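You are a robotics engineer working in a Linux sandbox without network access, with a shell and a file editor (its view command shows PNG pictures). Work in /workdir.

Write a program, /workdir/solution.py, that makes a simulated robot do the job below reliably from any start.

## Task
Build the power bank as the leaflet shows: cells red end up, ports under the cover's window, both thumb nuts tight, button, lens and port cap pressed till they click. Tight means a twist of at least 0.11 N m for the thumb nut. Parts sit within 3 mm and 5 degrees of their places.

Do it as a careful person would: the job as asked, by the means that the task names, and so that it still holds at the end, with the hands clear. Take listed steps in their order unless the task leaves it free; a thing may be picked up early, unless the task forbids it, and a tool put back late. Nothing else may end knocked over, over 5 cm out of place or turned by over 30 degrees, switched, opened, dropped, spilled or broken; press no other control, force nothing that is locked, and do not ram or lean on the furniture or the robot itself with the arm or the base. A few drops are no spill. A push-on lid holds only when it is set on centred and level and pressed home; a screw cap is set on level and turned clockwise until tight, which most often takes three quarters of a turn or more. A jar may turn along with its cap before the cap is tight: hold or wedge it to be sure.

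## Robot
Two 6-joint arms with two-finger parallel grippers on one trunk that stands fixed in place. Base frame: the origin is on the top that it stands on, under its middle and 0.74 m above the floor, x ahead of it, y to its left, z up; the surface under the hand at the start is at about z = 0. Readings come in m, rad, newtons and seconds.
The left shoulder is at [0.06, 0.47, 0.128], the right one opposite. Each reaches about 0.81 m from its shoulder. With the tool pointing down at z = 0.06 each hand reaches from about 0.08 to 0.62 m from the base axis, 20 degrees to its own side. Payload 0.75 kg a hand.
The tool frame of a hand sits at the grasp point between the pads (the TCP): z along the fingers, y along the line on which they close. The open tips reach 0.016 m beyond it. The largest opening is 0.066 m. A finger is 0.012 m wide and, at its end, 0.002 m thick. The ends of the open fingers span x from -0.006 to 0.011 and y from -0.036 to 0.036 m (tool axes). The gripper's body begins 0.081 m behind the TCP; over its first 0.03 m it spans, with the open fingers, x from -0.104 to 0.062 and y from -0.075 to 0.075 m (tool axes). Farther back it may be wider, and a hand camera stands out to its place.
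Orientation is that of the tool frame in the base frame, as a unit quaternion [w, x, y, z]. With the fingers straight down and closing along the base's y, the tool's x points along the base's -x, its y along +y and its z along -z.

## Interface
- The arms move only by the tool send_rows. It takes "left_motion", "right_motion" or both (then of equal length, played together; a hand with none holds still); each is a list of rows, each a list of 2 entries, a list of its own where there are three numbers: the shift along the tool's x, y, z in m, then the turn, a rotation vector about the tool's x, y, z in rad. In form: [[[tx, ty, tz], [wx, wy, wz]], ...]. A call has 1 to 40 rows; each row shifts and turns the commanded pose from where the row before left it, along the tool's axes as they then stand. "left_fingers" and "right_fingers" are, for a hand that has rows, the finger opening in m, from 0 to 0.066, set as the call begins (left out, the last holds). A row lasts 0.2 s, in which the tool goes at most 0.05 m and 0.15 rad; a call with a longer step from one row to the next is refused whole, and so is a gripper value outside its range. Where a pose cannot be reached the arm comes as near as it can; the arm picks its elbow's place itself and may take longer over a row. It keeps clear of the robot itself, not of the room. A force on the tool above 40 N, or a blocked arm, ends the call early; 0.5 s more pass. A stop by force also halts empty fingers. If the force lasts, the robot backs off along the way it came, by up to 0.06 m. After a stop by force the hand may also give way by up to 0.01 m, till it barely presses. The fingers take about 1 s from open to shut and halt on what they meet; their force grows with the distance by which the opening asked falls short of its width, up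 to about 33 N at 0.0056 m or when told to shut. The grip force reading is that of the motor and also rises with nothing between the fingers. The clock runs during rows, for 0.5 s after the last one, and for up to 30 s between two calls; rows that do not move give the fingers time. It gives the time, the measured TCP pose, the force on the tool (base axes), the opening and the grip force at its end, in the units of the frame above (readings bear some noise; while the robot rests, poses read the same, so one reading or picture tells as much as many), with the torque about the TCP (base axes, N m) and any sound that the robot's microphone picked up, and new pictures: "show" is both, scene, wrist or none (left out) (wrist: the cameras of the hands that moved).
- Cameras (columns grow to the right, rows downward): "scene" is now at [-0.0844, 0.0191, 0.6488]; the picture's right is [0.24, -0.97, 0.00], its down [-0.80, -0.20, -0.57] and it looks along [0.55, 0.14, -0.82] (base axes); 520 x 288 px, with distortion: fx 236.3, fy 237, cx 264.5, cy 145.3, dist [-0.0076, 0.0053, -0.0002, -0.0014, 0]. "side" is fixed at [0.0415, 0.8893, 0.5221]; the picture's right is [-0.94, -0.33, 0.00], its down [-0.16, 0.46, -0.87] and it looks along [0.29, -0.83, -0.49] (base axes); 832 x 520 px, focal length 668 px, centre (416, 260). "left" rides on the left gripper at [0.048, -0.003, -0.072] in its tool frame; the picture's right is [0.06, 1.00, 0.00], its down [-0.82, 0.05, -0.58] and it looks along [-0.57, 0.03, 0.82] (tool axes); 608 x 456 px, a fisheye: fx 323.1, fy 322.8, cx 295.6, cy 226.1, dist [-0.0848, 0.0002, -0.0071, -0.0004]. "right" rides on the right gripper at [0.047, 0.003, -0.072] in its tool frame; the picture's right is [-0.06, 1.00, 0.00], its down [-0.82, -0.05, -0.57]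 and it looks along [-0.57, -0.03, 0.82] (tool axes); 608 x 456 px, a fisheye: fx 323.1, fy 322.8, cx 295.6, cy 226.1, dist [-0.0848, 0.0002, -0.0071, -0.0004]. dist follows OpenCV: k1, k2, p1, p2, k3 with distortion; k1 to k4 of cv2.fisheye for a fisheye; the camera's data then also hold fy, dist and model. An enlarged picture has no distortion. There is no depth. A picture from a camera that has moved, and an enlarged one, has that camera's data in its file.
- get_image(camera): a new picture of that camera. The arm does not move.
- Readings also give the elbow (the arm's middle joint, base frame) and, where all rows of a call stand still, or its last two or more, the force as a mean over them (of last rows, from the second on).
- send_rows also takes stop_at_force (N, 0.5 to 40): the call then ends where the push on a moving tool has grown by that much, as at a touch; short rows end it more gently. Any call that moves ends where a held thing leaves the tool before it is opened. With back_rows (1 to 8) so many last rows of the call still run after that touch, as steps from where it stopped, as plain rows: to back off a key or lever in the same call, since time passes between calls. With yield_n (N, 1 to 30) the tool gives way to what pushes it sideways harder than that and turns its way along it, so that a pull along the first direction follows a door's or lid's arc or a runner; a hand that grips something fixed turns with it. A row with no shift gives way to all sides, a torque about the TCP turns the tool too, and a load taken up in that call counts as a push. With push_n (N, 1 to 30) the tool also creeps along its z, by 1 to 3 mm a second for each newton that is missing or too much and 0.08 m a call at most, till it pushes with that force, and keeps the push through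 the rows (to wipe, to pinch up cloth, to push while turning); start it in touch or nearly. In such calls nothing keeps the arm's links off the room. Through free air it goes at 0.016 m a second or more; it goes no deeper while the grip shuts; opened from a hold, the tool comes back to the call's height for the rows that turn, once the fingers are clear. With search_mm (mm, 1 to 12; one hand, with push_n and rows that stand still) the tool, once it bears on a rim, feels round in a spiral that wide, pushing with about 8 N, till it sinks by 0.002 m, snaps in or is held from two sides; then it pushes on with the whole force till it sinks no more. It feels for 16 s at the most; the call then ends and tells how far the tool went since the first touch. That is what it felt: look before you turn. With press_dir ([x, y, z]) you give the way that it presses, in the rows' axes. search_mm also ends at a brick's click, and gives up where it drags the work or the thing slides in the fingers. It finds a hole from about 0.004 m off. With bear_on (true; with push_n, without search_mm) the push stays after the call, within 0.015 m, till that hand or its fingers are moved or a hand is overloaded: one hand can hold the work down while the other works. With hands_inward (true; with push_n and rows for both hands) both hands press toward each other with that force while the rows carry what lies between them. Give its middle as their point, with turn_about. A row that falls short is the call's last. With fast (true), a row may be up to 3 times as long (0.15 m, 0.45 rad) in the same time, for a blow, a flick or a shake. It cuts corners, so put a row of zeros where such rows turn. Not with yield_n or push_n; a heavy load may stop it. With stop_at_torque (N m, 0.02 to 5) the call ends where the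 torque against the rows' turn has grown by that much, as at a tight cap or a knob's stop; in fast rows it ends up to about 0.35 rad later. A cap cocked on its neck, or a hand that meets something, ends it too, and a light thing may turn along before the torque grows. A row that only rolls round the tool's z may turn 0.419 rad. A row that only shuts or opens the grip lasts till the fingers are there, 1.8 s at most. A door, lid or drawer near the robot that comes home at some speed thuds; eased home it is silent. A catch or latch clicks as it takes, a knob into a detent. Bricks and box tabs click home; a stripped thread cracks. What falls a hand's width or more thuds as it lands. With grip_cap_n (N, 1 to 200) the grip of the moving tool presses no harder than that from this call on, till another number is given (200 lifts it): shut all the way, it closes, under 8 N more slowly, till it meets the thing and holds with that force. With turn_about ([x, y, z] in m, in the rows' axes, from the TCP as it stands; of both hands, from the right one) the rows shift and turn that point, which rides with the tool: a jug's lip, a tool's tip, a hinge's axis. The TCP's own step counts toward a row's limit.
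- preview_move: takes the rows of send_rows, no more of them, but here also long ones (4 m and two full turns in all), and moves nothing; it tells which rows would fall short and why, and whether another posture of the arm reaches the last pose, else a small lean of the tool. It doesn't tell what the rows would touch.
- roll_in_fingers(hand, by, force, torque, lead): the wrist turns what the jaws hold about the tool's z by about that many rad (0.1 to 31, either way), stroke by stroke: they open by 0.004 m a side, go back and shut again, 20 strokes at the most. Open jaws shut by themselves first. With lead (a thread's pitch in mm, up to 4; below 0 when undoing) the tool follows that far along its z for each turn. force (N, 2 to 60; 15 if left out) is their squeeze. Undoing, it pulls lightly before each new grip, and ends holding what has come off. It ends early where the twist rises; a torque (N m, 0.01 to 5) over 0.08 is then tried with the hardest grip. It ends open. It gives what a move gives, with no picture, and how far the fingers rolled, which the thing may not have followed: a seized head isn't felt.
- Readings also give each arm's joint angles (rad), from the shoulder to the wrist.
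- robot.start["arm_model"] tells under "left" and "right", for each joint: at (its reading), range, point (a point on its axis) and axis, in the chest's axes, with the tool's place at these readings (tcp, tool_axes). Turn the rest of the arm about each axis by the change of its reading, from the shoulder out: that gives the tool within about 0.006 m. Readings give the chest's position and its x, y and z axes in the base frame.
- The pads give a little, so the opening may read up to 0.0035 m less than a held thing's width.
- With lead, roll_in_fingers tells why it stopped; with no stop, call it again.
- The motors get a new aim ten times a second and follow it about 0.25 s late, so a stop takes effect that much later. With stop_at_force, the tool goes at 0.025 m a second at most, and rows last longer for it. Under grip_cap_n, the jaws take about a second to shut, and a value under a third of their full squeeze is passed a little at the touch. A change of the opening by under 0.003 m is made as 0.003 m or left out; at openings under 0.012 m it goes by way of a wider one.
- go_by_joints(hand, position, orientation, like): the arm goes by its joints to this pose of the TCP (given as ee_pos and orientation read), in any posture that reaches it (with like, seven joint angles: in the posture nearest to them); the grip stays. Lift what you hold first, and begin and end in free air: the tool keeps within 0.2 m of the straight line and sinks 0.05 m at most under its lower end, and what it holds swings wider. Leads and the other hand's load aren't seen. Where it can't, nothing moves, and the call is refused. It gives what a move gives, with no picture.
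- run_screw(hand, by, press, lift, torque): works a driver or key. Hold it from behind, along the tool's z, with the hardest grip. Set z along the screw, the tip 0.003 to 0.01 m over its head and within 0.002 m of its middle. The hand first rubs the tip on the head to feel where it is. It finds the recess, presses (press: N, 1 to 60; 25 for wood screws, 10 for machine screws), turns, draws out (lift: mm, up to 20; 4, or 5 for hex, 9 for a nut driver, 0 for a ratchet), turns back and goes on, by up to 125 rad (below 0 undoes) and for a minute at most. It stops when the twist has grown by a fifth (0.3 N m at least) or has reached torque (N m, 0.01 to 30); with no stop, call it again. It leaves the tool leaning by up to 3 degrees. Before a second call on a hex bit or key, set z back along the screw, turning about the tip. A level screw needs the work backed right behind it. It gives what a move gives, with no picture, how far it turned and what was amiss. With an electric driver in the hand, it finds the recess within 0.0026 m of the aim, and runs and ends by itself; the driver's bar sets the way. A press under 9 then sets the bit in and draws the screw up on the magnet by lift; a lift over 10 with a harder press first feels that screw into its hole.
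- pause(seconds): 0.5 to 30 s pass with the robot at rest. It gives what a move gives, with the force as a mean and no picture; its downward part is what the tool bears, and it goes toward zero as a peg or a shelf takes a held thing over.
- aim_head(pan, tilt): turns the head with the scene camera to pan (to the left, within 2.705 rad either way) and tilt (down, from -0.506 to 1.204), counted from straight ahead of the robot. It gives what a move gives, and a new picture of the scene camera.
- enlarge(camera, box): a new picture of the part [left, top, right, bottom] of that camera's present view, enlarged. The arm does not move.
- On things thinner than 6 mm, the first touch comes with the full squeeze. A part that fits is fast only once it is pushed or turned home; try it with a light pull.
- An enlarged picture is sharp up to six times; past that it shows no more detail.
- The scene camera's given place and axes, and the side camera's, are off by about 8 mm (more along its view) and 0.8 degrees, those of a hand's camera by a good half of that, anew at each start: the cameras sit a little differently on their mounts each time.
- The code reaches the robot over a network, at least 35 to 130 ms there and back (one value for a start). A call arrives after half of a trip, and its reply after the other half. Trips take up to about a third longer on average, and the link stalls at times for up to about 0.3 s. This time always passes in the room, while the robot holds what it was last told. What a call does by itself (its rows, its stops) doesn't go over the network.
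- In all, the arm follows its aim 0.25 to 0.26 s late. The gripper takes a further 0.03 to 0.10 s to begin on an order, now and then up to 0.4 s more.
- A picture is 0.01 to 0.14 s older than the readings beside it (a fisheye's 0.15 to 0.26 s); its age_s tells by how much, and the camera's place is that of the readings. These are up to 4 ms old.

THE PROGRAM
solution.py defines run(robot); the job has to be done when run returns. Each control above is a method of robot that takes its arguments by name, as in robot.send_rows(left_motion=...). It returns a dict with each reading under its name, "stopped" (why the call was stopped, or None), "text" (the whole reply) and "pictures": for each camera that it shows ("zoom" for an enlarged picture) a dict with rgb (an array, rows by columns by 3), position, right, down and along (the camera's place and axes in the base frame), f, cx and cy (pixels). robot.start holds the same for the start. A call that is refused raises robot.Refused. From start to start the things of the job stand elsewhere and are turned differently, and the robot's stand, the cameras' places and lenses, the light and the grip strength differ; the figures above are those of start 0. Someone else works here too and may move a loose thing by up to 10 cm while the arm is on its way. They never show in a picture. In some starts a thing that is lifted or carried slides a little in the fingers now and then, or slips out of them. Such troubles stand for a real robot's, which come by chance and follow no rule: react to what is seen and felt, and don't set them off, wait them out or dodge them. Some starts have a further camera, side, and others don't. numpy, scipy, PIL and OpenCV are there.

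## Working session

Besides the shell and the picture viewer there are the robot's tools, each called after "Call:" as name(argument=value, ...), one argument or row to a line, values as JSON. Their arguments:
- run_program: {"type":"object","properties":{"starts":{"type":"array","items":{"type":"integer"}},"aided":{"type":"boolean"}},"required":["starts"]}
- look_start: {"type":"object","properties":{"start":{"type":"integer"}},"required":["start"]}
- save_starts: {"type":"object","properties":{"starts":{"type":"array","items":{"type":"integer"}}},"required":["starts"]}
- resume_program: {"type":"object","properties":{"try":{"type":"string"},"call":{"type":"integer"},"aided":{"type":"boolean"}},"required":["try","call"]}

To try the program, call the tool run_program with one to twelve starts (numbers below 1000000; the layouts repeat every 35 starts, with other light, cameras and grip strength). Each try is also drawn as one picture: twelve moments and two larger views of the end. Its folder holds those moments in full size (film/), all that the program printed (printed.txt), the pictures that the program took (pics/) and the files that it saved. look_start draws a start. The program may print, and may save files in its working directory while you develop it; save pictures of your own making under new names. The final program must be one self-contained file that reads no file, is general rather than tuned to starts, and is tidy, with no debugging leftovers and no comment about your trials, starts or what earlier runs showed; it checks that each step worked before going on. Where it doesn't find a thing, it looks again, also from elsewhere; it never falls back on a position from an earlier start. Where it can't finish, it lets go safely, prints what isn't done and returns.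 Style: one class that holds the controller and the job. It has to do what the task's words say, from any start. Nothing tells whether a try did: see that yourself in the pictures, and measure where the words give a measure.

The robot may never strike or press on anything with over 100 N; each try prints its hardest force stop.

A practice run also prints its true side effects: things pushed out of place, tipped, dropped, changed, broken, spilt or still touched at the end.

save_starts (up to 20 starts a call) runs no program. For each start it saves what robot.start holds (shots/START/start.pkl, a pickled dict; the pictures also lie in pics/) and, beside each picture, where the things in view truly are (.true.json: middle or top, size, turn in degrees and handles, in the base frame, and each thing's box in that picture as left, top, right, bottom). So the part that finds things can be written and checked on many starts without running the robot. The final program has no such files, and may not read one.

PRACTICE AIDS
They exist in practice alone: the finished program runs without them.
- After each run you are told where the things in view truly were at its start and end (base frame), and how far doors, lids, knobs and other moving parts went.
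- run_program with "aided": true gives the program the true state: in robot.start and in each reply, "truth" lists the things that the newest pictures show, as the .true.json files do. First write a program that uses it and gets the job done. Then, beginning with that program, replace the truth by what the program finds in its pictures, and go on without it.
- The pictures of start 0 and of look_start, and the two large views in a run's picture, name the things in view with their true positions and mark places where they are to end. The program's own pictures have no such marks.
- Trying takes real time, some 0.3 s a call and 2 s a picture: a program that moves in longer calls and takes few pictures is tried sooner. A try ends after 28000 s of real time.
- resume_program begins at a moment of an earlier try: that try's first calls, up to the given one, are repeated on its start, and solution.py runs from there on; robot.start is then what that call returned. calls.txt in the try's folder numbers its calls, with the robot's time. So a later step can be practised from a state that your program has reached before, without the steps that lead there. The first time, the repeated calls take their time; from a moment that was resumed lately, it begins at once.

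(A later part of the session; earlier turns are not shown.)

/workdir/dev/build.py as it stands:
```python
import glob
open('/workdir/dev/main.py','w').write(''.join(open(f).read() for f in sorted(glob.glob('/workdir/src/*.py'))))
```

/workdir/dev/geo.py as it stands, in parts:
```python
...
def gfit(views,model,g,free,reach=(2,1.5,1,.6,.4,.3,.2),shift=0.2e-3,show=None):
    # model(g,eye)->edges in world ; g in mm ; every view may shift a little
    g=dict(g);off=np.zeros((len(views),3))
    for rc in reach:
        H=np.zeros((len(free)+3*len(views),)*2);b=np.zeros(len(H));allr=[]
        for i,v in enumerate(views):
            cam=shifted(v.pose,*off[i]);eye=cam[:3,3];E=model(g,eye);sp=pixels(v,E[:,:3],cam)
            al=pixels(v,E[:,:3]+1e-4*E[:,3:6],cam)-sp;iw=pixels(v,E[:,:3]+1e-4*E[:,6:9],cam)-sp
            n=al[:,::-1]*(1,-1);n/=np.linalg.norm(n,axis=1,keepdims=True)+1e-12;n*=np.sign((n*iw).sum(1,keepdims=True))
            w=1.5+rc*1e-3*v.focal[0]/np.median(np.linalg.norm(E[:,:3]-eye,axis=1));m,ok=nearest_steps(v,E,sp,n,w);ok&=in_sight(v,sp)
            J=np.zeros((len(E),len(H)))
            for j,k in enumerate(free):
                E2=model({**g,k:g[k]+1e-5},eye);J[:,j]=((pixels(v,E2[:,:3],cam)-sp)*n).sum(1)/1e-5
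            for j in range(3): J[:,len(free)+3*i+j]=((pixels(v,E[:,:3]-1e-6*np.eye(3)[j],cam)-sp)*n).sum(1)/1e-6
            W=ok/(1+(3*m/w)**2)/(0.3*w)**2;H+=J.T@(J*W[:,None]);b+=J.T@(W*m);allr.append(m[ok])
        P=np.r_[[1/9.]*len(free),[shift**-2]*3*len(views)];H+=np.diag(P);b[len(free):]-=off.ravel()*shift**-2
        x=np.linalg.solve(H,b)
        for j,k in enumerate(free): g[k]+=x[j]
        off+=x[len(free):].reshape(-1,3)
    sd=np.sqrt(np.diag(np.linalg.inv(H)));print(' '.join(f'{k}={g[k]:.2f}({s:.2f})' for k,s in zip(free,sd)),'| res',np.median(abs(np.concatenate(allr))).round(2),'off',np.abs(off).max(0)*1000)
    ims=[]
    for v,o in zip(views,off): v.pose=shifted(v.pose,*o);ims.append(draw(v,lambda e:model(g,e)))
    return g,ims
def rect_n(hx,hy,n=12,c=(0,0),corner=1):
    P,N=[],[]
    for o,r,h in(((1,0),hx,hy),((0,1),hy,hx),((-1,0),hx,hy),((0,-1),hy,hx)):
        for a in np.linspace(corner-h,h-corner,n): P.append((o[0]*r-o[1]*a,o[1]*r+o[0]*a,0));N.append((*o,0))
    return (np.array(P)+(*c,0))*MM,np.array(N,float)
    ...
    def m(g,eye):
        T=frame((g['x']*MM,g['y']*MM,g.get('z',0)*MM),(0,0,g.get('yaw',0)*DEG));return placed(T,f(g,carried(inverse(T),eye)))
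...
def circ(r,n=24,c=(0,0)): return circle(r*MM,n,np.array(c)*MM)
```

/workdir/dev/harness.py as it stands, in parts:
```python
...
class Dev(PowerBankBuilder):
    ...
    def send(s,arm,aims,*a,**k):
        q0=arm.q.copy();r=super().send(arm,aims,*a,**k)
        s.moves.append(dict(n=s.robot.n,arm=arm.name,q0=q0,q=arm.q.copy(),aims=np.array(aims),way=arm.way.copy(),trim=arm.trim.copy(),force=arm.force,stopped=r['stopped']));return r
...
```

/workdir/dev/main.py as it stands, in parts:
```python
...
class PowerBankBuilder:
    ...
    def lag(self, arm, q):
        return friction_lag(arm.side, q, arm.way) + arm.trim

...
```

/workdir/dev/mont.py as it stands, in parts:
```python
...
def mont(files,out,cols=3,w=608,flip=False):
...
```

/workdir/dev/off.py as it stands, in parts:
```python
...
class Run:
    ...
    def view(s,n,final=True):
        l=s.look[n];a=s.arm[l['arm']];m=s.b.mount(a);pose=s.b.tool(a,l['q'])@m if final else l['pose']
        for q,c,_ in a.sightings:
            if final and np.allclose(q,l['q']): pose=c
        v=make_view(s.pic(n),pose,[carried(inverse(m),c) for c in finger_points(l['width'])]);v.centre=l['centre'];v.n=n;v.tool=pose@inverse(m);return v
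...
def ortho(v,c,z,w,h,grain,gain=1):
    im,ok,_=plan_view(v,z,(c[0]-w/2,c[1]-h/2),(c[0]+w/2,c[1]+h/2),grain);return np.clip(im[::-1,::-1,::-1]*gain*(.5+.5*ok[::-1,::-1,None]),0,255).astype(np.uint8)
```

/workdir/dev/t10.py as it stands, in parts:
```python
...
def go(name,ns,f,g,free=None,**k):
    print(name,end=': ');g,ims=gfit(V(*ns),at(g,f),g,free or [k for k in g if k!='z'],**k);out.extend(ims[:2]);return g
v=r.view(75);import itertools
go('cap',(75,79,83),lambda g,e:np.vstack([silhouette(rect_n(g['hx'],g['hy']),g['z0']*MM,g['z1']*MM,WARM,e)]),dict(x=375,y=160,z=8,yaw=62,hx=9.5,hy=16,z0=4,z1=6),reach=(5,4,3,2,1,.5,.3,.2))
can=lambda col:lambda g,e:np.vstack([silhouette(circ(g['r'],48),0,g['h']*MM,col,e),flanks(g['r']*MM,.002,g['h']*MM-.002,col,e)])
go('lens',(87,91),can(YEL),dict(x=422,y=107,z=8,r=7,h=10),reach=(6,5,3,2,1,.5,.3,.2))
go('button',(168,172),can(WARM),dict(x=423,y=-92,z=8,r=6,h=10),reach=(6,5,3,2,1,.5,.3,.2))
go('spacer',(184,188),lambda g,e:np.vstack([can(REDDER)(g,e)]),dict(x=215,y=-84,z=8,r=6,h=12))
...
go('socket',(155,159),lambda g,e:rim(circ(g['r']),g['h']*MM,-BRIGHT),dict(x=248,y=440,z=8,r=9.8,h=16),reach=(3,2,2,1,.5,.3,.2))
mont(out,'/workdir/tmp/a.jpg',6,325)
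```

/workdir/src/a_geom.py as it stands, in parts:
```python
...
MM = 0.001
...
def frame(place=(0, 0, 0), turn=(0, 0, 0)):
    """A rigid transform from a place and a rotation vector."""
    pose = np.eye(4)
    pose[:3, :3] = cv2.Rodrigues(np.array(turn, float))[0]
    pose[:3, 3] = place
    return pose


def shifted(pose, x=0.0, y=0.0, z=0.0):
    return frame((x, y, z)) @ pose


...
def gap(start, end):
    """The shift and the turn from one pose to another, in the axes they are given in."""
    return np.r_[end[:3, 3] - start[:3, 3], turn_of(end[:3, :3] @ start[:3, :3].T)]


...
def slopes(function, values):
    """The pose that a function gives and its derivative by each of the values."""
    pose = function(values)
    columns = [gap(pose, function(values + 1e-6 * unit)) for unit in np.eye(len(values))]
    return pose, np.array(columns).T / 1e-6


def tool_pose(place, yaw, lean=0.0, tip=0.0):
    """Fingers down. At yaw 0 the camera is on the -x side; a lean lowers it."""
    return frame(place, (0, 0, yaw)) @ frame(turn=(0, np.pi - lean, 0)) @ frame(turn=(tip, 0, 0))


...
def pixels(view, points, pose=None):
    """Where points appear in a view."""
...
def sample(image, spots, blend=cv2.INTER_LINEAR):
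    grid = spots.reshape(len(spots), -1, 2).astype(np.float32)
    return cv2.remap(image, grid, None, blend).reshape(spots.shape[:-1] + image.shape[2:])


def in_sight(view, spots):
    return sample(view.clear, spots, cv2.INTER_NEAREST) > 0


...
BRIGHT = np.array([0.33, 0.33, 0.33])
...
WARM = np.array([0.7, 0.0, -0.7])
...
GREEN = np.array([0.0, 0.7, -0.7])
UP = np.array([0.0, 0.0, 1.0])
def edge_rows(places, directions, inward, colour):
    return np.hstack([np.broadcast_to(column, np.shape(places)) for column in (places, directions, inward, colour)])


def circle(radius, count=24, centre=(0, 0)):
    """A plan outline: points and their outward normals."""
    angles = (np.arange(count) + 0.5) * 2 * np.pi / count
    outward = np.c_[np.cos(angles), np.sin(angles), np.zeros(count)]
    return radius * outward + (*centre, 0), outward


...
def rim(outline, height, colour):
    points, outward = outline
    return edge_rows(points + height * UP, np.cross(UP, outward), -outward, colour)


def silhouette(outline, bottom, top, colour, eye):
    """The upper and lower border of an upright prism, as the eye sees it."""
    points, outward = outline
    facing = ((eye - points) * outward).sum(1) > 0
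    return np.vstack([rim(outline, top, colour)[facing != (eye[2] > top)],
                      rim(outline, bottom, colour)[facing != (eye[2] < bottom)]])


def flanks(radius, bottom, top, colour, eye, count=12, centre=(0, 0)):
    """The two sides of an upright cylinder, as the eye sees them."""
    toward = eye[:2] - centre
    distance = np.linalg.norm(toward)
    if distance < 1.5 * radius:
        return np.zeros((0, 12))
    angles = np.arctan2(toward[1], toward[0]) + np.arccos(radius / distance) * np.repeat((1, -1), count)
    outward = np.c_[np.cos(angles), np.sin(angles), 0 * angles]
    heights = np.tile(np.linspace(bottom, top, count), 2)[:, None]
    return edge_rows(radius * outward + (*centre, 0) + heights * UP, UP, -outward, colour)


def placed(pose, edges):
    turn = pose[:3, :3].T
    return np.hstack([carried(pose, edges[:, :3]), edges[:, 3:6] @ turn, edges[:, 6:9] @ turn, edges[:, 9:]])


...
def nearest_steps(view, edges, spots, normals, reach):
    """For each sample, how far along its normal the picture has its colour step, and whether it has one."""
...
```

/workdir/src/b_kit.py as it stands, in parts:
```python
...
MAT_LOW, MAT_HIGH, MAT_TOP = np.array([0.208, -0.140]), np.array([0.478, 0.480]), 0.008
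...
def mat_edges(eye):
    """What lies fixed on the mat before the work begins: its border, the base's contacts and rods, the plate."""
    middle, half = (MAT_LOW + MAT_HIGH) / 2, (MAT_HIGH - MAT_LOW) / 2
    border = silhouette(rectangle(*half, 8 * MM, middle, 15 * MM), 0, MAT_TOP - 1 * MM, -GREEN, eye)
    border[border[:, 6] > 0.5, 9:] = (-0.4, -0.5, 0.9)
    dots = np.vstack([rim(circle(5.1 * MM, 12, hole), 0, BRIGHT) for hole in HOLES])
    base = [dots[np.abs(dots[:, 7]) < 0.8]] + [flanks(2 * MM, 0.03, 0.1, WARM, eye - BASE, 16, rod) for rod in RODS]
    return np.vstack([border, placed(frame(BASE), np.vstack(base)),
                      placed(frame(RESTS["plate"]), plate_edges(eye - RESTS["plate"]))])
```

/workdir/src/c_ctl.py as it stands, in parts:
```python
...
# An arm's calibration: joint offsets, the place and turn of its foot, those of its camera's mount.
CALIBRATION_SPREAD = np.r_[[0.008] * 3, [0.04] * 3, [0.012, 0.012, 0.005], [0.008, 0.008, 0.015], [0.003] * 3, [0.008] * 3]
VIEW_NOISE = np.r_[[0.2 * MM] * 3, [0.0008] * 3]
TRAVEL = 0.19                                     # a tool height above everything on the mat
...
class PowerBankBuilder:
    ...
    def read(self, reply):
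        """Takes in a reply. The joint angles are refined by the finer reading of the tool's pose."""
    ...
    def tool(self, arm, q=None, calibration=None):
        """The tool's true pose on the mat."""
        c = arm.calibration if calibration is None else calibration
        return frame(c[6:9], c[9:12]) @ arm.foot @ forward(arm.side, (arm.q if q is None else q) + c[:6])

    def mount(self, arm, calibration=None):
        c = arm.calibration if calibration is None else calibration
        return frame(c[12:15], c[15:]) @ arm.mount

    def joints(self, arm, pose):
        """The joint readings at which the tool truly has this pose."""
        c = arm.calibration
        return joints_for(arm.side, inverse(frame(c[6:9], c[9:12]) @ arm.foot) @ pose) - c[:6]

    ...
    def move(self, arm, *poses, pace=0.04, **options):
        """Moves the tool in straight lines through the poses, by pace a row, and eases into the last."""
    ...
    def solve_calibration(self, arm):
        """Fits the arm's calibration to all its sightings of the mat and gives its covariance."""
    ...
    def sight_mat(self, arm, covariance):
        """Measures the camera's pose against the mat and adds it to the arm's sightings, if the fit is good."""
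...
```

View /workdir/tmp/a.jpg

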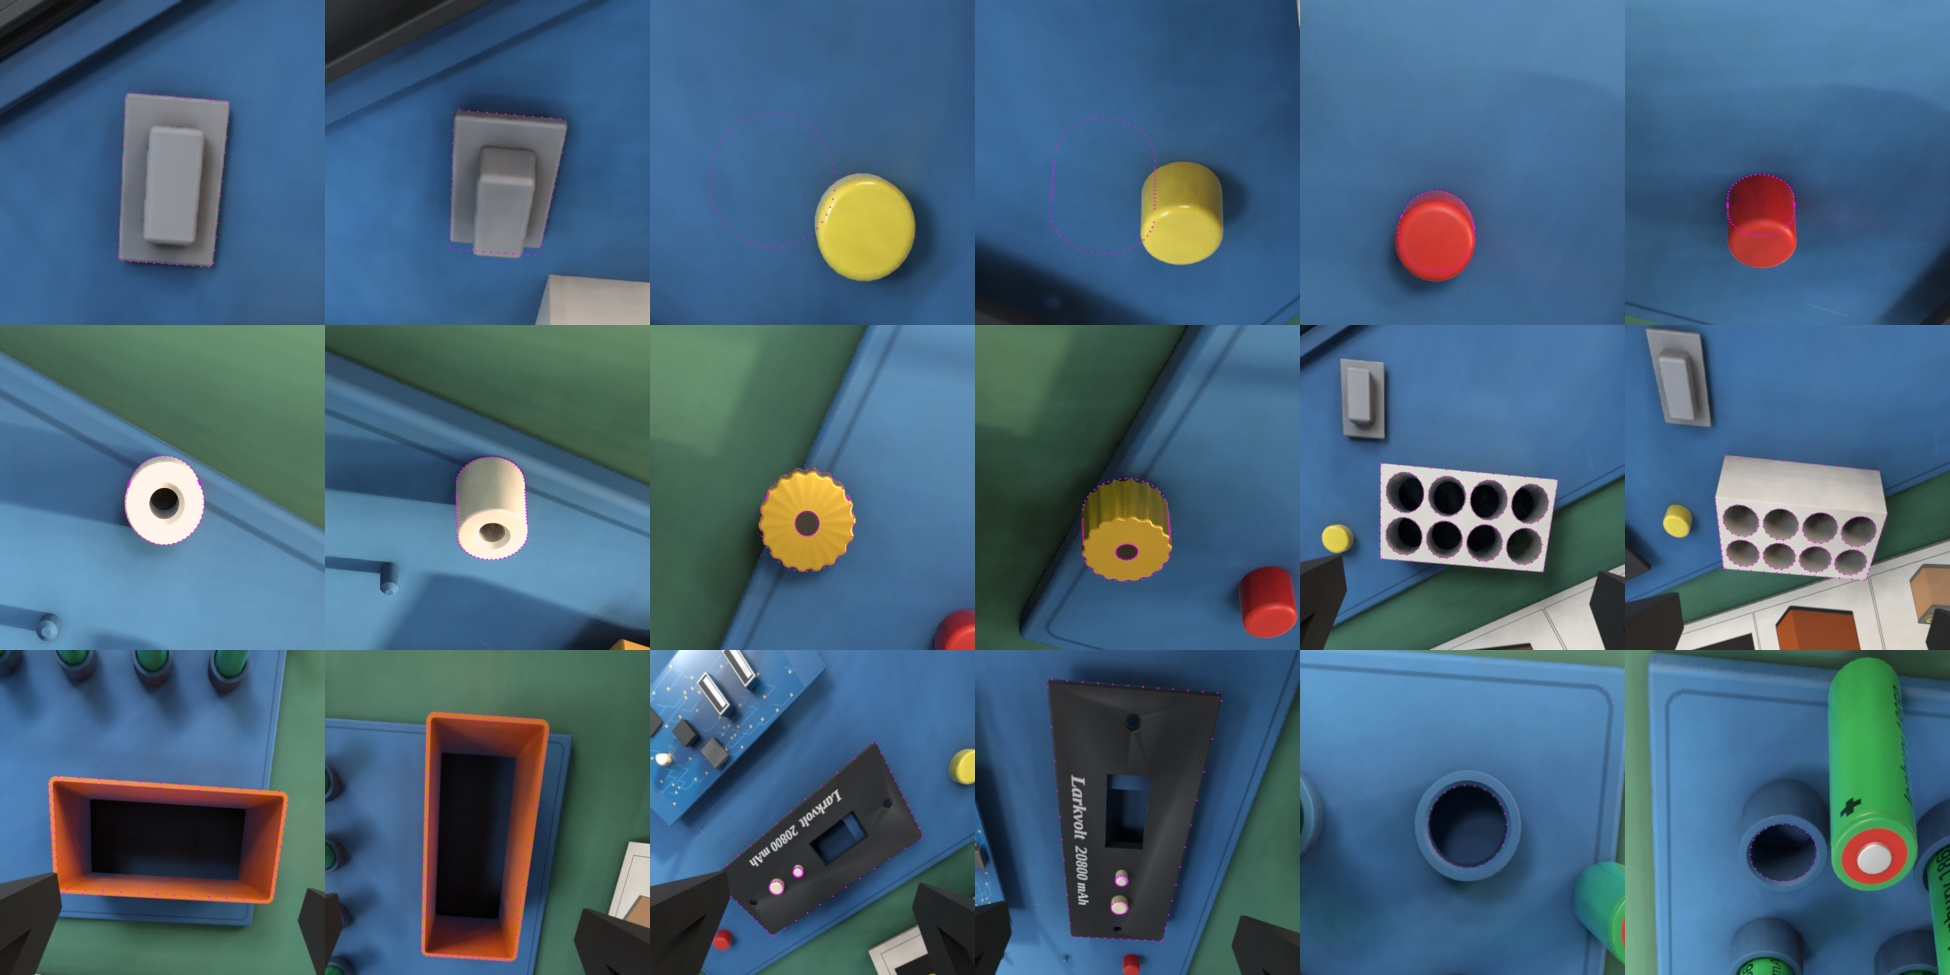

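```bash
cd /workdir; cat > dev/ba3.py <<'EOF'
from geo import *
def model(g,eye):
    E=[];K=[]
    for name,ax,sg,col in(('x0',0,-1,(-.4,-.5,.9)),('x1',0,1,-GREEN),('y0',1,-1,-GREEN),('y1',1,1,-GREEN)):
        t=np.linspace(*((-.125,.465) if ax==0 else (.223,.463)),75 if ax==0 else 32);P=np.zeros((len(t),3));P[:,1-ax]=t;P[:,ax]=g[name]*MM;o=np.zeros(3);o[ax]=sg
        d=eye-P;d[:,1-ax]=0;a=np.arctan2(d[:,ax]*sg,d[:,2])   # >0: side seen
        rr=g['fil']*MM;near=a>0
        P[:,2]=np.where(near,g['zb']*MM+rr,g['zt']*MM-rr);P[:,ax]-=sg*rr
        P[:,ax]+=sg*rr*np.cos(a);P[:,2]-=rr*np.sin(a)
        E.append(edge_rows(P,np.cross(UP,o),-o,col));K+=[name]*len(P)
    dots=np.vstack([rim(circle(g['dr']*MM,12,np.array(h)*g['p']/21.2),0,BRIGHT) for h in HOLES]);E.append(placed(frame(BASE),dots[np.abs(dots[:,7])<.8]));K+=['dot']*len(E[-1])
    for rod in RODS: E.append(placed(frame(BASE),flanks(g['rr']*MM,.03,.1,WARM,eye-BASE,16,np.array(rod)*g['rh']/52)));K+=['rod']*len(E[-1])
    T=frame(RESTS['plate']);e=eye-RESTS['plate']
    ol=rect_n(22,57,20);facing=((e-ol[0])*ol[1]).sum(1)>0;R=rim(rect_n(g['px'],g['py'],20),4*MM,WARM);R[facing,2]=g['pz']*MM;E.append(placed(T,R));K+=['plate']*len(R)
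    for s in(1,-1): E.append(placed(T,rim(rect_n(g['sw'],g['sl'],12,(s*g['sx'],0)),g['sz']*MM,-WARM)));K+=['strip']*48
    return np.vstack(E),np.array(K)
g=dict(x0=208,x1=478,y0=-140,y1=480,fil=1.5,zb=0,zt=8,dr=5.1,p=21.2,rr=2,rh=52,px=22,py=57,pz=0,sw=4.1,sl=38.15,sx=10.6,sz=4)
free=list(g)
sets=[]
for spec in sys.argv[1:]:
    r=Run(spec)
    for name in('left','right'):
        ls=[l for l in r.looks if l['arm']==name and l['box'] is None]
        for l in ls: l['v']=r.view(l['n'],True);l['nu']=np.zeros(6)
        same=[s for s in sets if s['key']==(r.start,name)]
        if same: same[0]['ls']+=ls
        else: sets.append(dict(key=(r.start,name),arm=r.arm[name],ls=ls,b=r.b))
NS=np.r_[[.15*MM]*3,[.0006]*3];nk=3
KK={s['key']:np.zeros(3) for s in sets}
for it,rc in enumerate((2,1.5,1,.7,.5,.5)):
    n=len(free)+21*len(sets);H=np.zeros((n,n));b=np.zeros(n);st=[];res={}
    for si,s in enumerate(sets):
        a=s['arm'];B=s['b'];o=len(free)+21*si
        for l in s['ls']:
            v=l['v'];l.setdefault('f0',(v.focal.copy(),v.centre.copy()));k=KK[s['key']];v.focal=l['f0'][0]*(1+k[0]);v.centre=l['f0'][1]+k[1:]
            pose,S=slopes(lambda c:B.tool(a,l['q'],c)@B.mount(a,c),a.calibration);cam=frame(turn=l['nu'][3:])@pose;cam[:3,3]=pose[:3,3]+l['nu'][:3];eye=cam[:3,3]
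            E,K=model(g,eye);sp=pixels(v,E[:,:3],cam);al=pixels(v,E[:,:3]+1e-4*E[:,3:6],cam)-sp;iw=pixels(v,E[:,:3]+1e-4*E[:,6:9],cam)-sp
            nn=al[:,::-1]*(1,-1);nn/=np.linalg.norm(nn,axis=1,keepdims=True)+1e-12;nn*=np.sign((nn*iw).sum(1,keepdims=True))
            w=1.5+rc*1.5;m,ok=nearest_steps(v,E,sp,nn,w);ok&=in_sight(v,sp)&((E[:,:3]-eye)@cam[:3,2]>.03)
            sl=((pixels(v,E[:,None,:3]+1e-6*np.eye(3),cam)-sp[:,None])*nn[:,None]).sum(2)/1e-6;Jc=-np.c_[sl,np.cross(E[:,:3]-eye,sl)]
            J=np.zeros((len(E),n));J[:,o:o+18]=Jc@S;J[:,o+18]=((sp-v.centre)*nn).sum(1);J[:,o+19:o+21]=nn
            for j,kx in enumerate(free): J[:,j]=((model({**g,kx:g[kx]+1e-5},eye)[0][:,:3]-E[:,:3])*sl).sum(1)/1e-5
            W=ok/(1+(4*m/w)**2)/.5**2;A=np.linalg.inv(Jc.T@(Jc*W[:,None])+np.diag(NS**-2));Bm=Jc.T@(J*W[:,None]);c=Jc.T@(W*m)-l['nu']/NS**2
            H+=J.T@(J*W[:,None])-Bm.T@A@Bm;b+=J.T@(W*m)-Bm.T@A@c;st.append((l,A,Bm,c))
            for kx in set(K): res.setdefault(kx,[]).extend(m[ok&(K==kx)])
        P=np.r_[CALIBRATION_SPREAD**-2,np.array([.01,2,2])**-2.*(1 if os.environ.get('K') else 1e8)];H[o:o+21,o:o+21]+=np.diag(P);b[o:o+21]-=P*np.r_[a.calibration,KK[s['key']]]
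    H[:len(free),:len(free)]+=np.eye(len(free));x=np.linalg.solve(H,b)
    for j,kx in enumerate(free): g[kx]+=x[j]
    for si,s in enumerate(sets): o=len(free)+21*si;s['arm'].calibration=s['arm'].calibration+x[o:o+18];KK[s['key']]+=x[o+18:o+21]
    for l,A,Bm,c in st: l['nu']+=A@(c-Bm@x)
sd=np.sqrt(np.diag(np.linalg.inv(H)));print(' '.join(f'{k}={g[k]:.2f}({s:.2f})' for k,s in zip(free,sd)))
print({k:(len(v),np.median(v).round(2),np.median(np.abs(v)).round(2)) for k,v in res.items()})
for s in sets: c=s['arm'].calibration;print(s['key'],len(s['ls']),'nu',np.array([l['nu'] for l in s['ls']]).std(0)*1000,'j',np.degrees(c[:6]),'mnt',c[12:15]*1000,'K',KK[s['key']]*(100,1,1))
EOF
python3 dev/ba3.py 009_start0 010_start0 009_start24; K=1 python3 dev/ba3.py 009_start0 010_start0 009_start24
```

```text
x0=207.97(0.03) x1=478.05(0.06) y0=-140.15(0.05) y1=480.11(0.08) fil=1.91(0.22) zb=0.37(0.16) zt=7.85(0.10) dr=5.13(0.01) p=21.20(0.01) rr=2.01(0.01) rh=52.03(0.03) px=22.00(0.01) py=56.98(0.02) pz=0.09(0.05) sw=4.12(0.01) sl=38.17(0.02) sx=10.60(0.01) sz=3.90(0.03)
{np.str_('x0'): (2287, np.float64(0.0), np.float64(0.1)), np.str_('strip'): (3943, np.float64(-0.0), np.float64(0.14)), np.str_('y0'): (1280, np.float64(0.01), np.float64(0.14)), np.str_('dot'): (2930, np.float64(-0.0), np.float64(0.13)), np.str_('rod'): (1575, np.float64(-0.04), np.float64(0.31)), np.str_('plate'): (3306, np.float64(-0.02), np.float64(0.18)), np.str_('y1'): (482, np.float64(-0.02), np.float64(0.21)), np.str_('x1'): (1891, np.float64(-0.01), np.float64(0.11))}
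(0, 'left') 37 nu [0.1  0.09 0.07 0.34 0.35 0.46] j [-0.    0.02  0.09 -1.45 -0.82 -1.71] mnt [-3.81 -0.57  0.25] K [0. 0. 0.]
(0, 'right') 17 nu [0.09 0.15 0.13 0.55 0.37 0.45] j [ 0.35  0.07  0.08 -3.17 -2.98 -2.5 ] mnt [ 1.   -3.06 -0.39] K [0. 0. 0.]
(24, 'left') 14 nu [0.06 0.07 0.08 0.2  0.28 0.48] j [-0.09 -0.09  0.11  1.13  1.51 -1.73] mnt [2.18 0.65 2.65] K [0. 0. 0.]
(24, 'right') 8 nu [0.09 0.1  0.08 0.1  0.25 0.13] j [-0.13 -0.38 -0.21  0.97 -0.38 -0.33] mnt [-9.19 -2.58  4.2 ] K [0. 0. 0.]
x0=207.97(0.03) x1=478.06(0.06) y0=-140.10(0.05) y1=480.01(0.09) fil=1.89(0.22) zb=0.31(0.16) zt=7.79(0.11) dr=5.13(0.01) p=21.20(0.01) rr=2.01(0.01) rh=52.03(0.03) px=21.99(0.01) py=56.97(0.02) pz=0.07(0.05) sw=4.12(0.01) sl=38.17(0.02) sx=10.60(0.01) sz=3.89(0.03)
{np.str_('rod'): (1573, np.float64(-0.04), np.float64(0.31)), np.str_('dot'): (2930, np.float64(-0.0), np.float64(0.12)), np.str_('x1'): (1887, np.float64(0.0), np.float64(0.1)), np.str_('strip'): (3946, np.float64(-0.0), np.float64(0.14)), np.str_('y1'): (481, np.float64(-0.0), np.float64(0.2)), np.str_('x0'): (2287, np.float64(0.0), np.float64(0.09)), np.str_('y0'): (1276, np.float64(0.01), np.float64(0.14)), np.str_('plate'): (3305, np.float64(-0.01), np.float64(0.18))}
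(0, 'left') 37 nu [0.09 0.08 0.07 0.36 0.35 0.41] j [-0.    0.02  0.07 -1.45 -0.78 -1.63] mnt [-3.78 -0.4  -0.04] K [0.09 0.75 0.4 ]
(0, 'right') 17 nu [0.09 0.15 0.13 0.53 0.35 0.47] j [ 0.35  0.14  0.11 -3.17 -3.02 -2.6 ] mnt [ 0.95 -2.89 -0.5 ] K [0.09 0.77 0.35]
(24, 'left') 14 nu [0.06 0.07 0.08 0.15 0.28 0.4 ] j [-0.09 -0.07  0.1   1.12  1.53 -1.69] mnt [2.14 0.71 2.42] K [0.07 0.39 0.49]
(24, 'right') 8 nu [0.08 0.1  0.08 0.18 0.28 0.17] j [-0.14 -0.25 -0.18  0.99 -0.45 -0.43] mnt [-9.24 -2.45  3.88] K [0.16 0.75 0.62]
```

```bash
cd /workdir; cat > dev/t11.py <<'EOF'
from geo import *
r=Run('010_start0')
for l in r.looks:
    if l['box'] is None: continue
    z=r.view(l['n']);w=r.view(l['n']-1);u,v=np.meshgrid(np.arange(608.),np.arange(608.))
    P=np.dstack([(u-z.centre[0])/z.focal[0],(v-z.centre[1])/z.focal[1],u*0+1]);sp=pixels(w,P,np.eye(4));k=z.focal[0]/w.focal[0]
    a=sample(cv2.GaussianBlur(w.rgb.astype(np.float32),(0,0),1.),sp,cv2.INTER_CUBIC).mean(2);b=cv2.GaussianBlur(z.rgb.astype(np.float32),(0,0),1.3*k).mean(2)
    M=np.eye(2,3,dtype=np.float32);cc,M=cv2.findTransformECC(a[30:-30,30:-30],b[30:-30,30:-30],M,cv2.MOTION_TRANSLATION)
    print(l['n'],l['box'].round(),round(k,2),M[:,2]/k,M[:,2],round(cc,3))
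EOF
python3 dev/t11.py
```

```text
75 [230.  41. 364. 175.] 3.53 [-0.78  0.51] [-2.77  1.81] 0.978
79 [231.  37. 362. 168.] 3.61 [-0.64  0.21] [-2.32  0.75] 0.977
83 [244.  55. 348. 159.] 4.67 [0.65 0.75] [3.05 3.5 ] 0.959
87 [248.  54. 352. 158.] 4.66 [-0.27  0.8 ] [-1.24  3.75] 0.983
91 [246.  51. 350. 155.] 4.6 [-0.29 -0.05] [-1.31 -0.22] 0.984
95 [159.   0. 424. 265.] 1.57 [-0.08  0.38] [-0.12  0.59] 0.755
99 [196.   0. 418. 222.] 1.9 [0.15 0.46] [0.28 0.87] 0.912
103 [150.   0. 430. 281.] 1.45 [-0.19  0.41] [-0.28  0.6 ] 0.813
107 [189.   3. 431. 246.] 1.76 [-0.08 -0.22] [-0.14 -0.4 ] 0.936
111 [159.   0. 425. 266.] 1.56 [-0.2   0.12] [-0.32  0.18] 0.662
115 [244.  54. 348. 158.] 4.66 [0.25 1.01] [1.15 4.72] 0.991
119 [246.  56. 350. 160.] 4.71 [0.2  0.05] [0.95 0.23] 0.969
123 [247.  55. 351. 159.] 4.68 [-0.02  0.07] [-0.11  0.33] 0.984
127 [241.  55. 345. 159.] 4.66 [0.02 0.09] [0.1  0.44] 0.979
131 [239.  50. 356. 166.] 4.18 [0.14 0.18] [0.59 0.76] 0.984
135 [186.  16. 403. 234.] 2.09 [0.02 0.08] [0.05 0.18] 0.99
139 [187.   0. 388. 201.] 2.09 [ 0.03 -0.07] [ 0.07 -0.14] 0.947
143 [176.  19. 400. 242.] 2.04 [-0.01 -0.1 ] [-0.02 -0.2 ] 0.992
147 [207.  10. 423. 226.] 2.0 [ 0.11 -0.26] [ 0.21 -0.51] 0.992
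151 [180.   0. 397. 217.] 1.96 [-0.05  0.36] [-0.11  0.71] 0.937
155 [234.  78. 338. 182.] 5.0 [-0.32  0.07] [-1.59  0.33] 0.987
159 [263.  41. 367. 145.] 4.35 [0.22 0.21] [0.97 0.93] 0.985
163 [222.  37. 338. 153.] 3.92 [-0.33 -0.43] [-1.3  -1.68] 0.974
168 [248.  69. 352. 173.] 4.89 [-0.33 -0.98] [-1.63 -4.81] 0.969
172 [242.  53. 346. 157.] 4.65 [-0.54 -1.18] [-2.53 -5.51] 0.982
176 [235.  56. 361. 182.] 3.98 [ 0.13 -0.03] [ 0.53 -0.14] 0.991
180 [243.  47. 360. 164.] 4.07 [ 0.01 -0.28] [ 0.05 -1.16] 0.986
184 [249.  67. 353. 171.] 4.86 [ 0.07 -0.05] [ 0.32 -0.26] 0.99
188 [247.  60. 351. 164.] 4.75 [-0.11 -0.13] [-0.53 -0.61] 0.985
192 [246.  66. 350. 170.] 4.86 [ 0.07 -0.16] [ 0.32 -0.78] 0.987
196 [242.  60. 346. 164.] 4.75 [ 0.11 -0.06] [ 0.53 -0.28] 0.989
200 [152.   0. 436. 284.] 1.43 [-0.15 -0.14] [-0.22 -0.2 ] 0.772
```

```bash
cd /workdir; python3 - <<'EOF'
s=open('src/a_geom.py').read()
a=s.index('def silhouette');b=s.index('def flanks')
s=s[:a]+'''def silhouette(outline, bottom, top, colour, eye, fillet=0.0):
    """The upper and lower border of an upright prism with rounded edges, as the eye sees it."""
    points, outward = outline
    out, borders = ((eye - points) * outward).sum(1), []
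    for height, way in ((top, 1), (bottom, -1)):
        over = way * (eye[2] - height)
        slant = np.arctan2(np.abs(out), abs(over))[:, None]
        edges = rim(outline, height, colour)
        edges[:, :3] += fillet * ((np.cos(slant) - 1) * outward + way * (np.sin(slant) - 1) * UP)
        borders.append(edges[(out > 0) != (over > 0)])
    return np.vstack(borders)


'''+s[b:]
open('src/a_geom.py','w').write(s)
s=open('src/b_kit.py').read()
s=s.replace("0, MAT_TOP - 1 * MM, -GREEN, eye)","0, MAT_TOP, -GREEN, eye, 2 * MM)")
open('src/b_kit.py','w').write(s)
s=open('src/c_ctl.py').read()
s=s.replace("[0.003] * 3, [0.008] * 3]","[0.004] * 3, [0.008] * 3]").replace("VIEW_NOISE = np.r_[[0.2 * MM] * 3, [0.0008] * 3]","VIEW_NOISE = np.r_[[0.13 * MM] * 3, [0.0005] * 3]")
open('src/c_ctl.py','w').write(s)
s=open('dev/off.py').read()
s+='''
def recal(r,ns=None):
    for a in r.arms:
        ls=[l for l in r.looks if l['arm']==a.name and l['box'] is None];vs=[r.view(l['n']) for l in ls];a.sightings=[]
        for l,v in zip(ls,vs):
            a.q=l['q'];r.b.look=lambda arm:v;r.b.sight_mat(a,np.eye(18)*1e-9)
        r.b.solve_calibration(a);r.b.solve_calibration(a)
        print(a.name,len(a.sightings),np.array([gap(r.b.tool(a,q)@r.b.mount(a),cam) for q,cam,w in a.sightings]).std(0)*1000);a.sightings=[]
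'''
open('dev/off.py','w').write(s)
s=open('dev/t10.py').read()
s=s.replace("out=[]","out=[];recal(r)").replace("g['h']*MM,col,e),flanks","g['h']*MM,col,e,g.get('f',0)*MM),flanks").replace("x=422,y=107,z=8,r=7,h=10","x=435,y=109,z=8,r=7.5,h=11,f=1").replace("x=423,y=-92,z=8,r=6,h=10","x=430,y=-92,z=8,r=6.5,h=11,f=1").replace("reach=(6,5,3,2,1,.5,.3,.2)","reach=(4,3,2,1,.5,.3,.2)")
s=s.replace("np.vstack([silhouette(rect_n(g['hx'],g['hy']),g['z0']*MM,g['z1']*MM,WARM,e)]),dict(x=375,y=160,z=8,yaw=62,hx=9.5,hy=16,z0=4,z1=6),reach=(5,4,3,2,1,.5,.3,.2)","np.vstack([silhouette(rect_n(g['hx'],g['hy']),g['z0']*MM,g['z1']*MM,WARM,e),rim(rect_n(g['bx'],g['by']),g['z2']*MM,BRIGHT)]),dict(x=375.6,y=161.1,z=8,yaw=59,hx=11.3,hy=17.5,z0=3.8,z1=5.8,bx=5.5,by=11.5,z2=14),reach=(1,1,.7,.5,.3,.2)")
s=s.replace("mont(out,","""go('board',(107,111,119),lambda g,e:np.vstack([silhouette(rect_n(22,57),0,g['h']*MM,np.array([-.6,.5,.1]),e)]+[rim(rect_n(g['px'],g['py'],6,(0,g[k]),.3),g['ph']*MM,BRIGHT) for k in('y1','y2')]+[rim(circ(2.45,12,(0,s*52)),g['h']*MM,-BRIGHT) for s in(1,-1)]),dict(x=331,y=10,z=20,yaw=0,h=1.8,px=7,py=3.2,y1=22,y2=6,ph=12),reach=(1.5,1,1,.5,.3,.2))
out=out[:6]+out[-2:]
for n,c,z,w,h in((99,(.418,.01),.024,.07,.13),(107,(.331,.01),.032,.07,.13),(75,(.3756,.161),.022,.05,.05),(83,(.3756,.161),.022,.05,.05)):
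    out.append(ortho(r.view(n),c,z,w,h,h/600,1.5))
for n in(115,119,123):
    v=r.view(n);c=np.array([.308,.118 if n<120 else .222,0]);zs=np.arange(.1,.14,.0001);d=v.pose[:3,3]-c;d[2]=0;d/=np.linalg.norm(d)
    for nm,o in(('near',.002),('mid',0),('far',-.002)):
        p=sample(v.smooth,pixels(v,c+o*d+zs[:,None]*UP))[:,0];gr=np.gradient(p);print(n,nm,zs[gr.argmax()]*1000,zs[gr.argmin()]*1000,end=' | ')
    print()
mont(out,""").replace("6,325","4,480")
open('dev/t10.py','w').write(s)
EOF
python3 dev/build.py; python3 dev/t10.py
```

```text
left 22 [2.03 2.72 1.09 2.81 8.98 1.83]
right 9 [0.76 0.44 0.86 1.4  3.3  0.72]
cap: x=375.87(0.13) y=160.95(0.14) yaw=58.97(0.06) hx=11.52(0.03) hy=17.96(0.04) z0=3.75(0.26) z1=5.38(0.26) bx=5.78(0.02) by=11.78(0.03) z2=14.30(0.23) | res 0.44 off [0.21 0.22 0.04]
lens: x=431.06(0.16) y=108.12(0.16) r=7.93(0.02) h=11.38(0.39) f=0.36(0.32) | res 0.25 off [0.05 0.12 0.08]
button: x=430.90(0.17) y=-92.28(0.15) r=6.43(0.01) h=11.92(0.34) f=0.85(0.29) | res 0.24 off [0.06 0.32 0.12]
spacer: x=215.22(0.16) y=-83.88(0.15) r=6.03(0.01) h=11.59(0.07) | res 0.2 off [0.02 0.17 0.24]
nut: x=424.35(0.16) y=-134.55(0.15) r=9.03(0.03) h=10.62(0.13) dot=2.31(0.03) | res 1.21 off [0.59 0.1  0.68]
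cage: x=456.31(0.15) y=182.80(0.14) yaw=-31.70(0.03) hx=23.08(0.04) hy=44.08(0.05) h=39.79(0.12) r=9.41(0.01) p=21.21(0.02) | res 0.11 off [0.01 0.12 0.12]
case: x=413.30(0.12) y=404.83(0.12) yaw=0.01(0.03) hx=29.08(0.04) hy=61.10(0.05) h=91.93(0.14) w=2.15(0.02) | res 0.09 off [0.11 0.17 0.34]
cover: x=418.44(0.13) y=9.89(0.14) yaw=0.05(0.03) hx=28.95(0.07) hy=61.13(0.12) h=3.82(0.25) r1=3.09(0.03) y1=-12.14(0.07) h1=8.87(0.19) r2=4.59(0.04) y2=-30.22(0.09) h2=8.90(0.19) | res 0.16 off [0.23 0.22 0.21]
socket: x=248.05(0.14) y=440.06(0.20) r=9.59(0.03) h=15.49(0.42) | res 0.07 off [0.06 0.01 0.01]
board: x=331.19(0.12) y=9.90(0.12) yaw=-0.05(0.03) h=1.37(0.08) px=7.01(0.05) py=3.44(0.06) y1=21.05(0.09) y2=5.04(0.08) ph=11.45(0.10) | res 0.46 off [0.11 0.13 0.2 ]
115 near 138.1000000000011 125.00000000000072 | 115 mid 137.00000000000105 123.60000000000068 | 115 far 135.80000000000103 122.30000000000065 | 
119 near 110.4000000000003 126.20000000000076 | 119 mid 108.20000000000024 124.30000000000071 | 119 far 105.90000000000018 122.30000000000065 | 
123 near 110.3000000000003 139.60000000000113 | 123 mid 108.70000000000026 138.5000000000011 | 123 far 107.10000000000021 137.3000000000011 | 
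```

View /workdir/tmp/a.jpg

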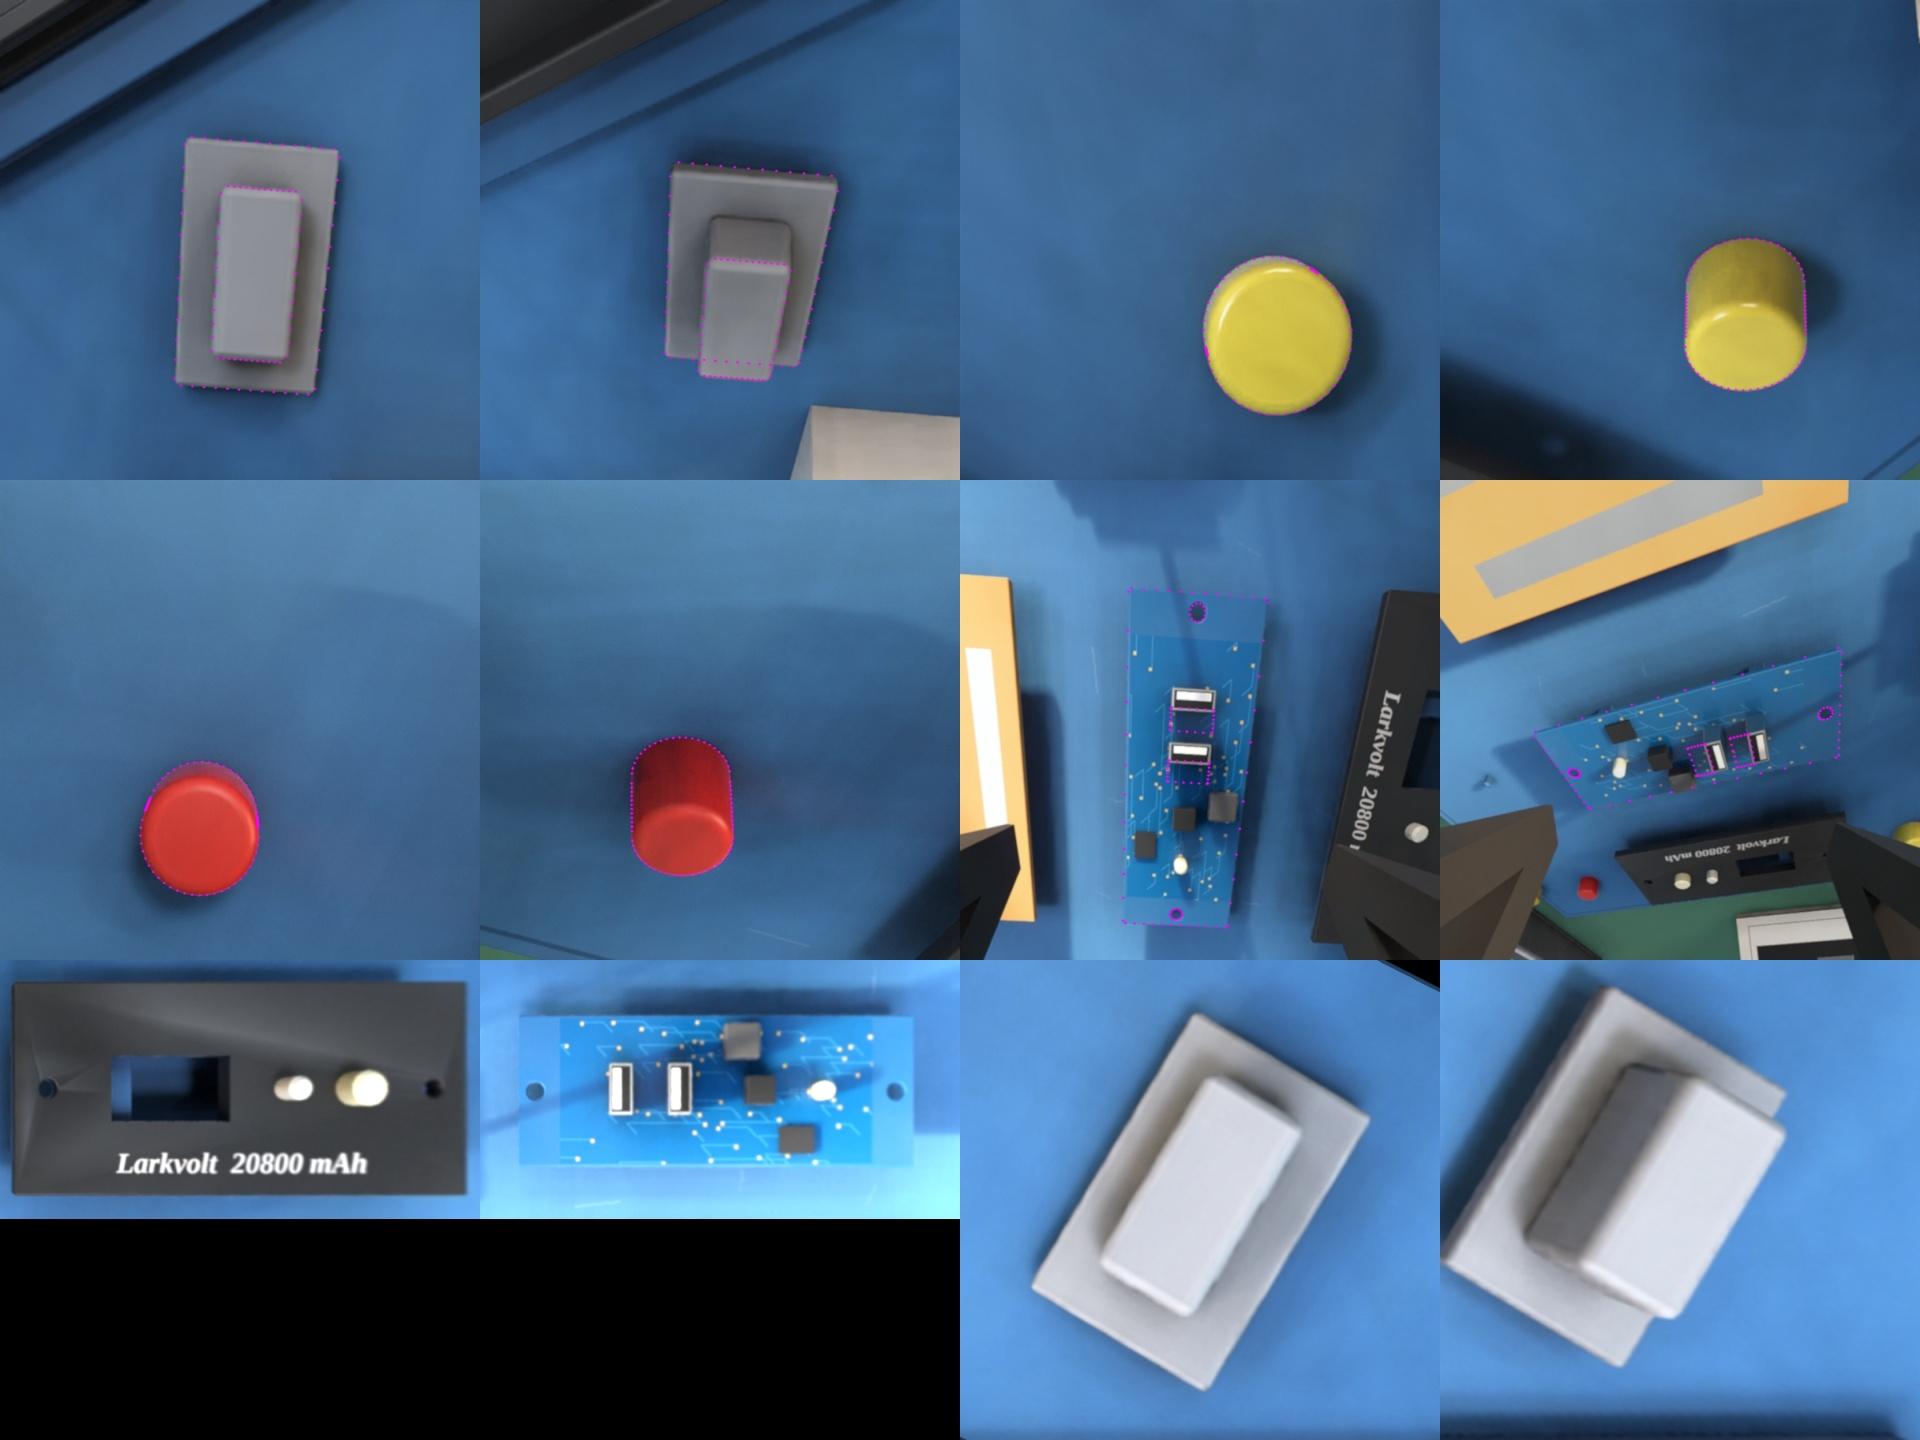

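```bash
cd /workdir; cat dev/t5.py; python3 - <<'EOF'
import json,glob
for i in range(35):
    th=json.load(open(f'shots/{i}/pics/000_scene.true.json'))['things']
    print(i,[(x['centre'],x['tilt'],x['foot_top_z']) for x in th if x['name']=='thumb nut'],[(x['centre'][2],x['tilt']) for x in th if x['name']=='spacer' and x['tilt']])
EOF
cat > solution.py <<'EOF'
import sys; sys.path.insert(0,'/workdir/dev')
from harness import *
PAT=dict(a=[14,14,-9,-9,5,5,0],b=[-20,-20,4],c=[-20,-20,-10,-2,4],d=[16,-14,12,-10,8,-6,4,0],e=[-30,-30,0],f=[20,-14,0],g=[-14,-14,-8,-4,0,2,4])
def job(b):
    L=b.left;rng=np.random.default_rng(0);T=tool_pose((.308,.17,.16),-np.pi/2);b.move(L,shifted(T,z=.03),T)
    q0=b.joints(L,T);K=np.array([1,2.6,1.6,1,1,1])
    for name,p in PAT.items():
        E=[]
        for i in range(14):
            q=q0+rng.uniform(-.003,.003,6);L.way=np.zeros(6)
            b.send(L,[q+b.lag(L,q)+K*x*1e-3 for x in p]);E.append(np.r_[L.q-q,gap(b.tool(L,q),b.tool(L))[:3]])
        E=np.array(E)*1000;print(name,'mean',E.mean(0),'sd',E.std(0))
def run(robot): go(robot,job,'/workdir/runs/009_start0/ck_cal.pkl')
EOF
```

```text
import sys;sys.path.insert(0,'/workdir/dev')
from kin0 import *
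import glob
np.set_printoptions(linewidth=220,suppress=True,precision=1)
def qest(l,h='left'):
    q0=np.delete(l[h+'_joint angles'],2);t,R,J=jac(q0,h);e=np.r_[l[h+'_ee_pos']-t,logR(q2R(l[h+'_orientation'])@R.T)];W=np.r_[[1/.0001]*3,[1/.0006]*3]
    M=J*W[:,None];return q0+np.linalg.solve(M.T@M+np.eye(6)/.0006**2,M.T@(e*W))
for run in sys.argv[1:]:
  L=[l for l in json.load(open(run+'/log.json')) if 'j' in l]
  for tag in dict.fromkeys(l['j'] for l in L):
    S=[l for l in L if l['j']==tag];Q=np.array([qest(l)-l['qc'] for l in S])*1000;P=np.array([np.array(l['left_ee_pos'])-l['cmd'][0] for l in S])*1000
    print(tag,'mean',Q.mean(0),'sd',Q.std(0),'pos',P.mean(0),np.round(P.std(0),2).tolist())
0 [([0.241, -0.15, 0.009], 42, [-0.004, 0.021])] []
1 [([0.308, -0.15, 0.007], 0, [0.0, 0.013])] []
2 [([0.209, -0.076, 0.015], 0, [0.008, 0.021])] []
3 [([0.264, -0.077, 0.015], 0, [0.008, 0.021])] []
4 [([0.297, -0.135, 0.015], 0, [0.008, 0.021])] []
5 [([0.305, -0.127, 0.015], 0, [0.008, 0.021])] []
6 [([0.293, -0.136, 0.015], 0, [0.008, 0.021])] []
7 [([0.254, -0.074, 0.015], 0, [0.008, 0.021])] [(0.006, 90)]
8 [([0.336, -0.075, 0.015], 0, [0.008, 0.021])] []
9 [([0.214, -0.136, 0.015], 0, [0.008, 0.021])] [(0.006, 90)]
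10 [([0.224, -0.103, 0.009], 90, [-0.002, 0.02])] []
11 [([0.291, -0.122, 0.015], 0, [0.008, 0.021])] []
12 [([0.334, -0.202, 0.009], 90, [-0.002, 0.02])] [(0.006, 90)]
13 [([0.316, -0.082, 0.015], 0, [0.008, 0.021])] [(0.006, 90)]
14 [([0.213, -0.086, 0.015], 0, [0.008, 0.021])] []
15 [([0.274, -0.103, 0.015], 0, [0.008, 0.021])] []
16 [([0.318, -0.183, 0.015], 0, [0.008, 0.021])] []
17 [([0.292, -0.127, 0.015], 0, [0.008, 0.021])] []
18 [([0.197, -0.082, 0.009], 90, [-0.002, 0.02])] []
19 [([0.295, -0.133, 0.015], 0, [0.008, 0.021])] []
20 [([0.301, -0.112, 0.015], 0, [0.008, 0.021])] []
21 [([0.258, -0.108, 0.015], 0, [0.008, 0.021])] []
22 [([0.331, -0.15, 0.009], 90, [-0.004, 0.021])] []
23 [([0.328, -0.117, 0.015], 0, [0.008, 0.021])] []
24 [([0.272, -0.049, 0.008], 23, [-0.002, 0.019])] []
25 [([0.227, -0.072, 0.015], 0, [0.008, 0.021])] []
26 [([0.244, -0.127, 0.015], 0, [0.008, 0.021])] []
27 [([0.337, -0.105, 0.015], 0, [0.008, 0.021])] []
28 [([0.319, -0.079, 0.015], 0, [0.008, 0.021])] []
29 [([0.288, -0.113, 0.015], 0, [0.008, 0.021])] []
30 [([0.197, -0.086, 0.009], 90, [-0.002, 0.02])] []
31 [([0.245, -0.126, 0.015], 0, [0.008, 0.021])] []
32 [([0.305, -0.149, 0.008], 23, [-0.002, 0.019])] []
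33 [([0.333, -0.092, 0.015], 0, [0.008, 0.021])] []
34 [([0.308, -0.072, 0.015], 0, [0.008, 0.021])] [(0.006, 90)]
```

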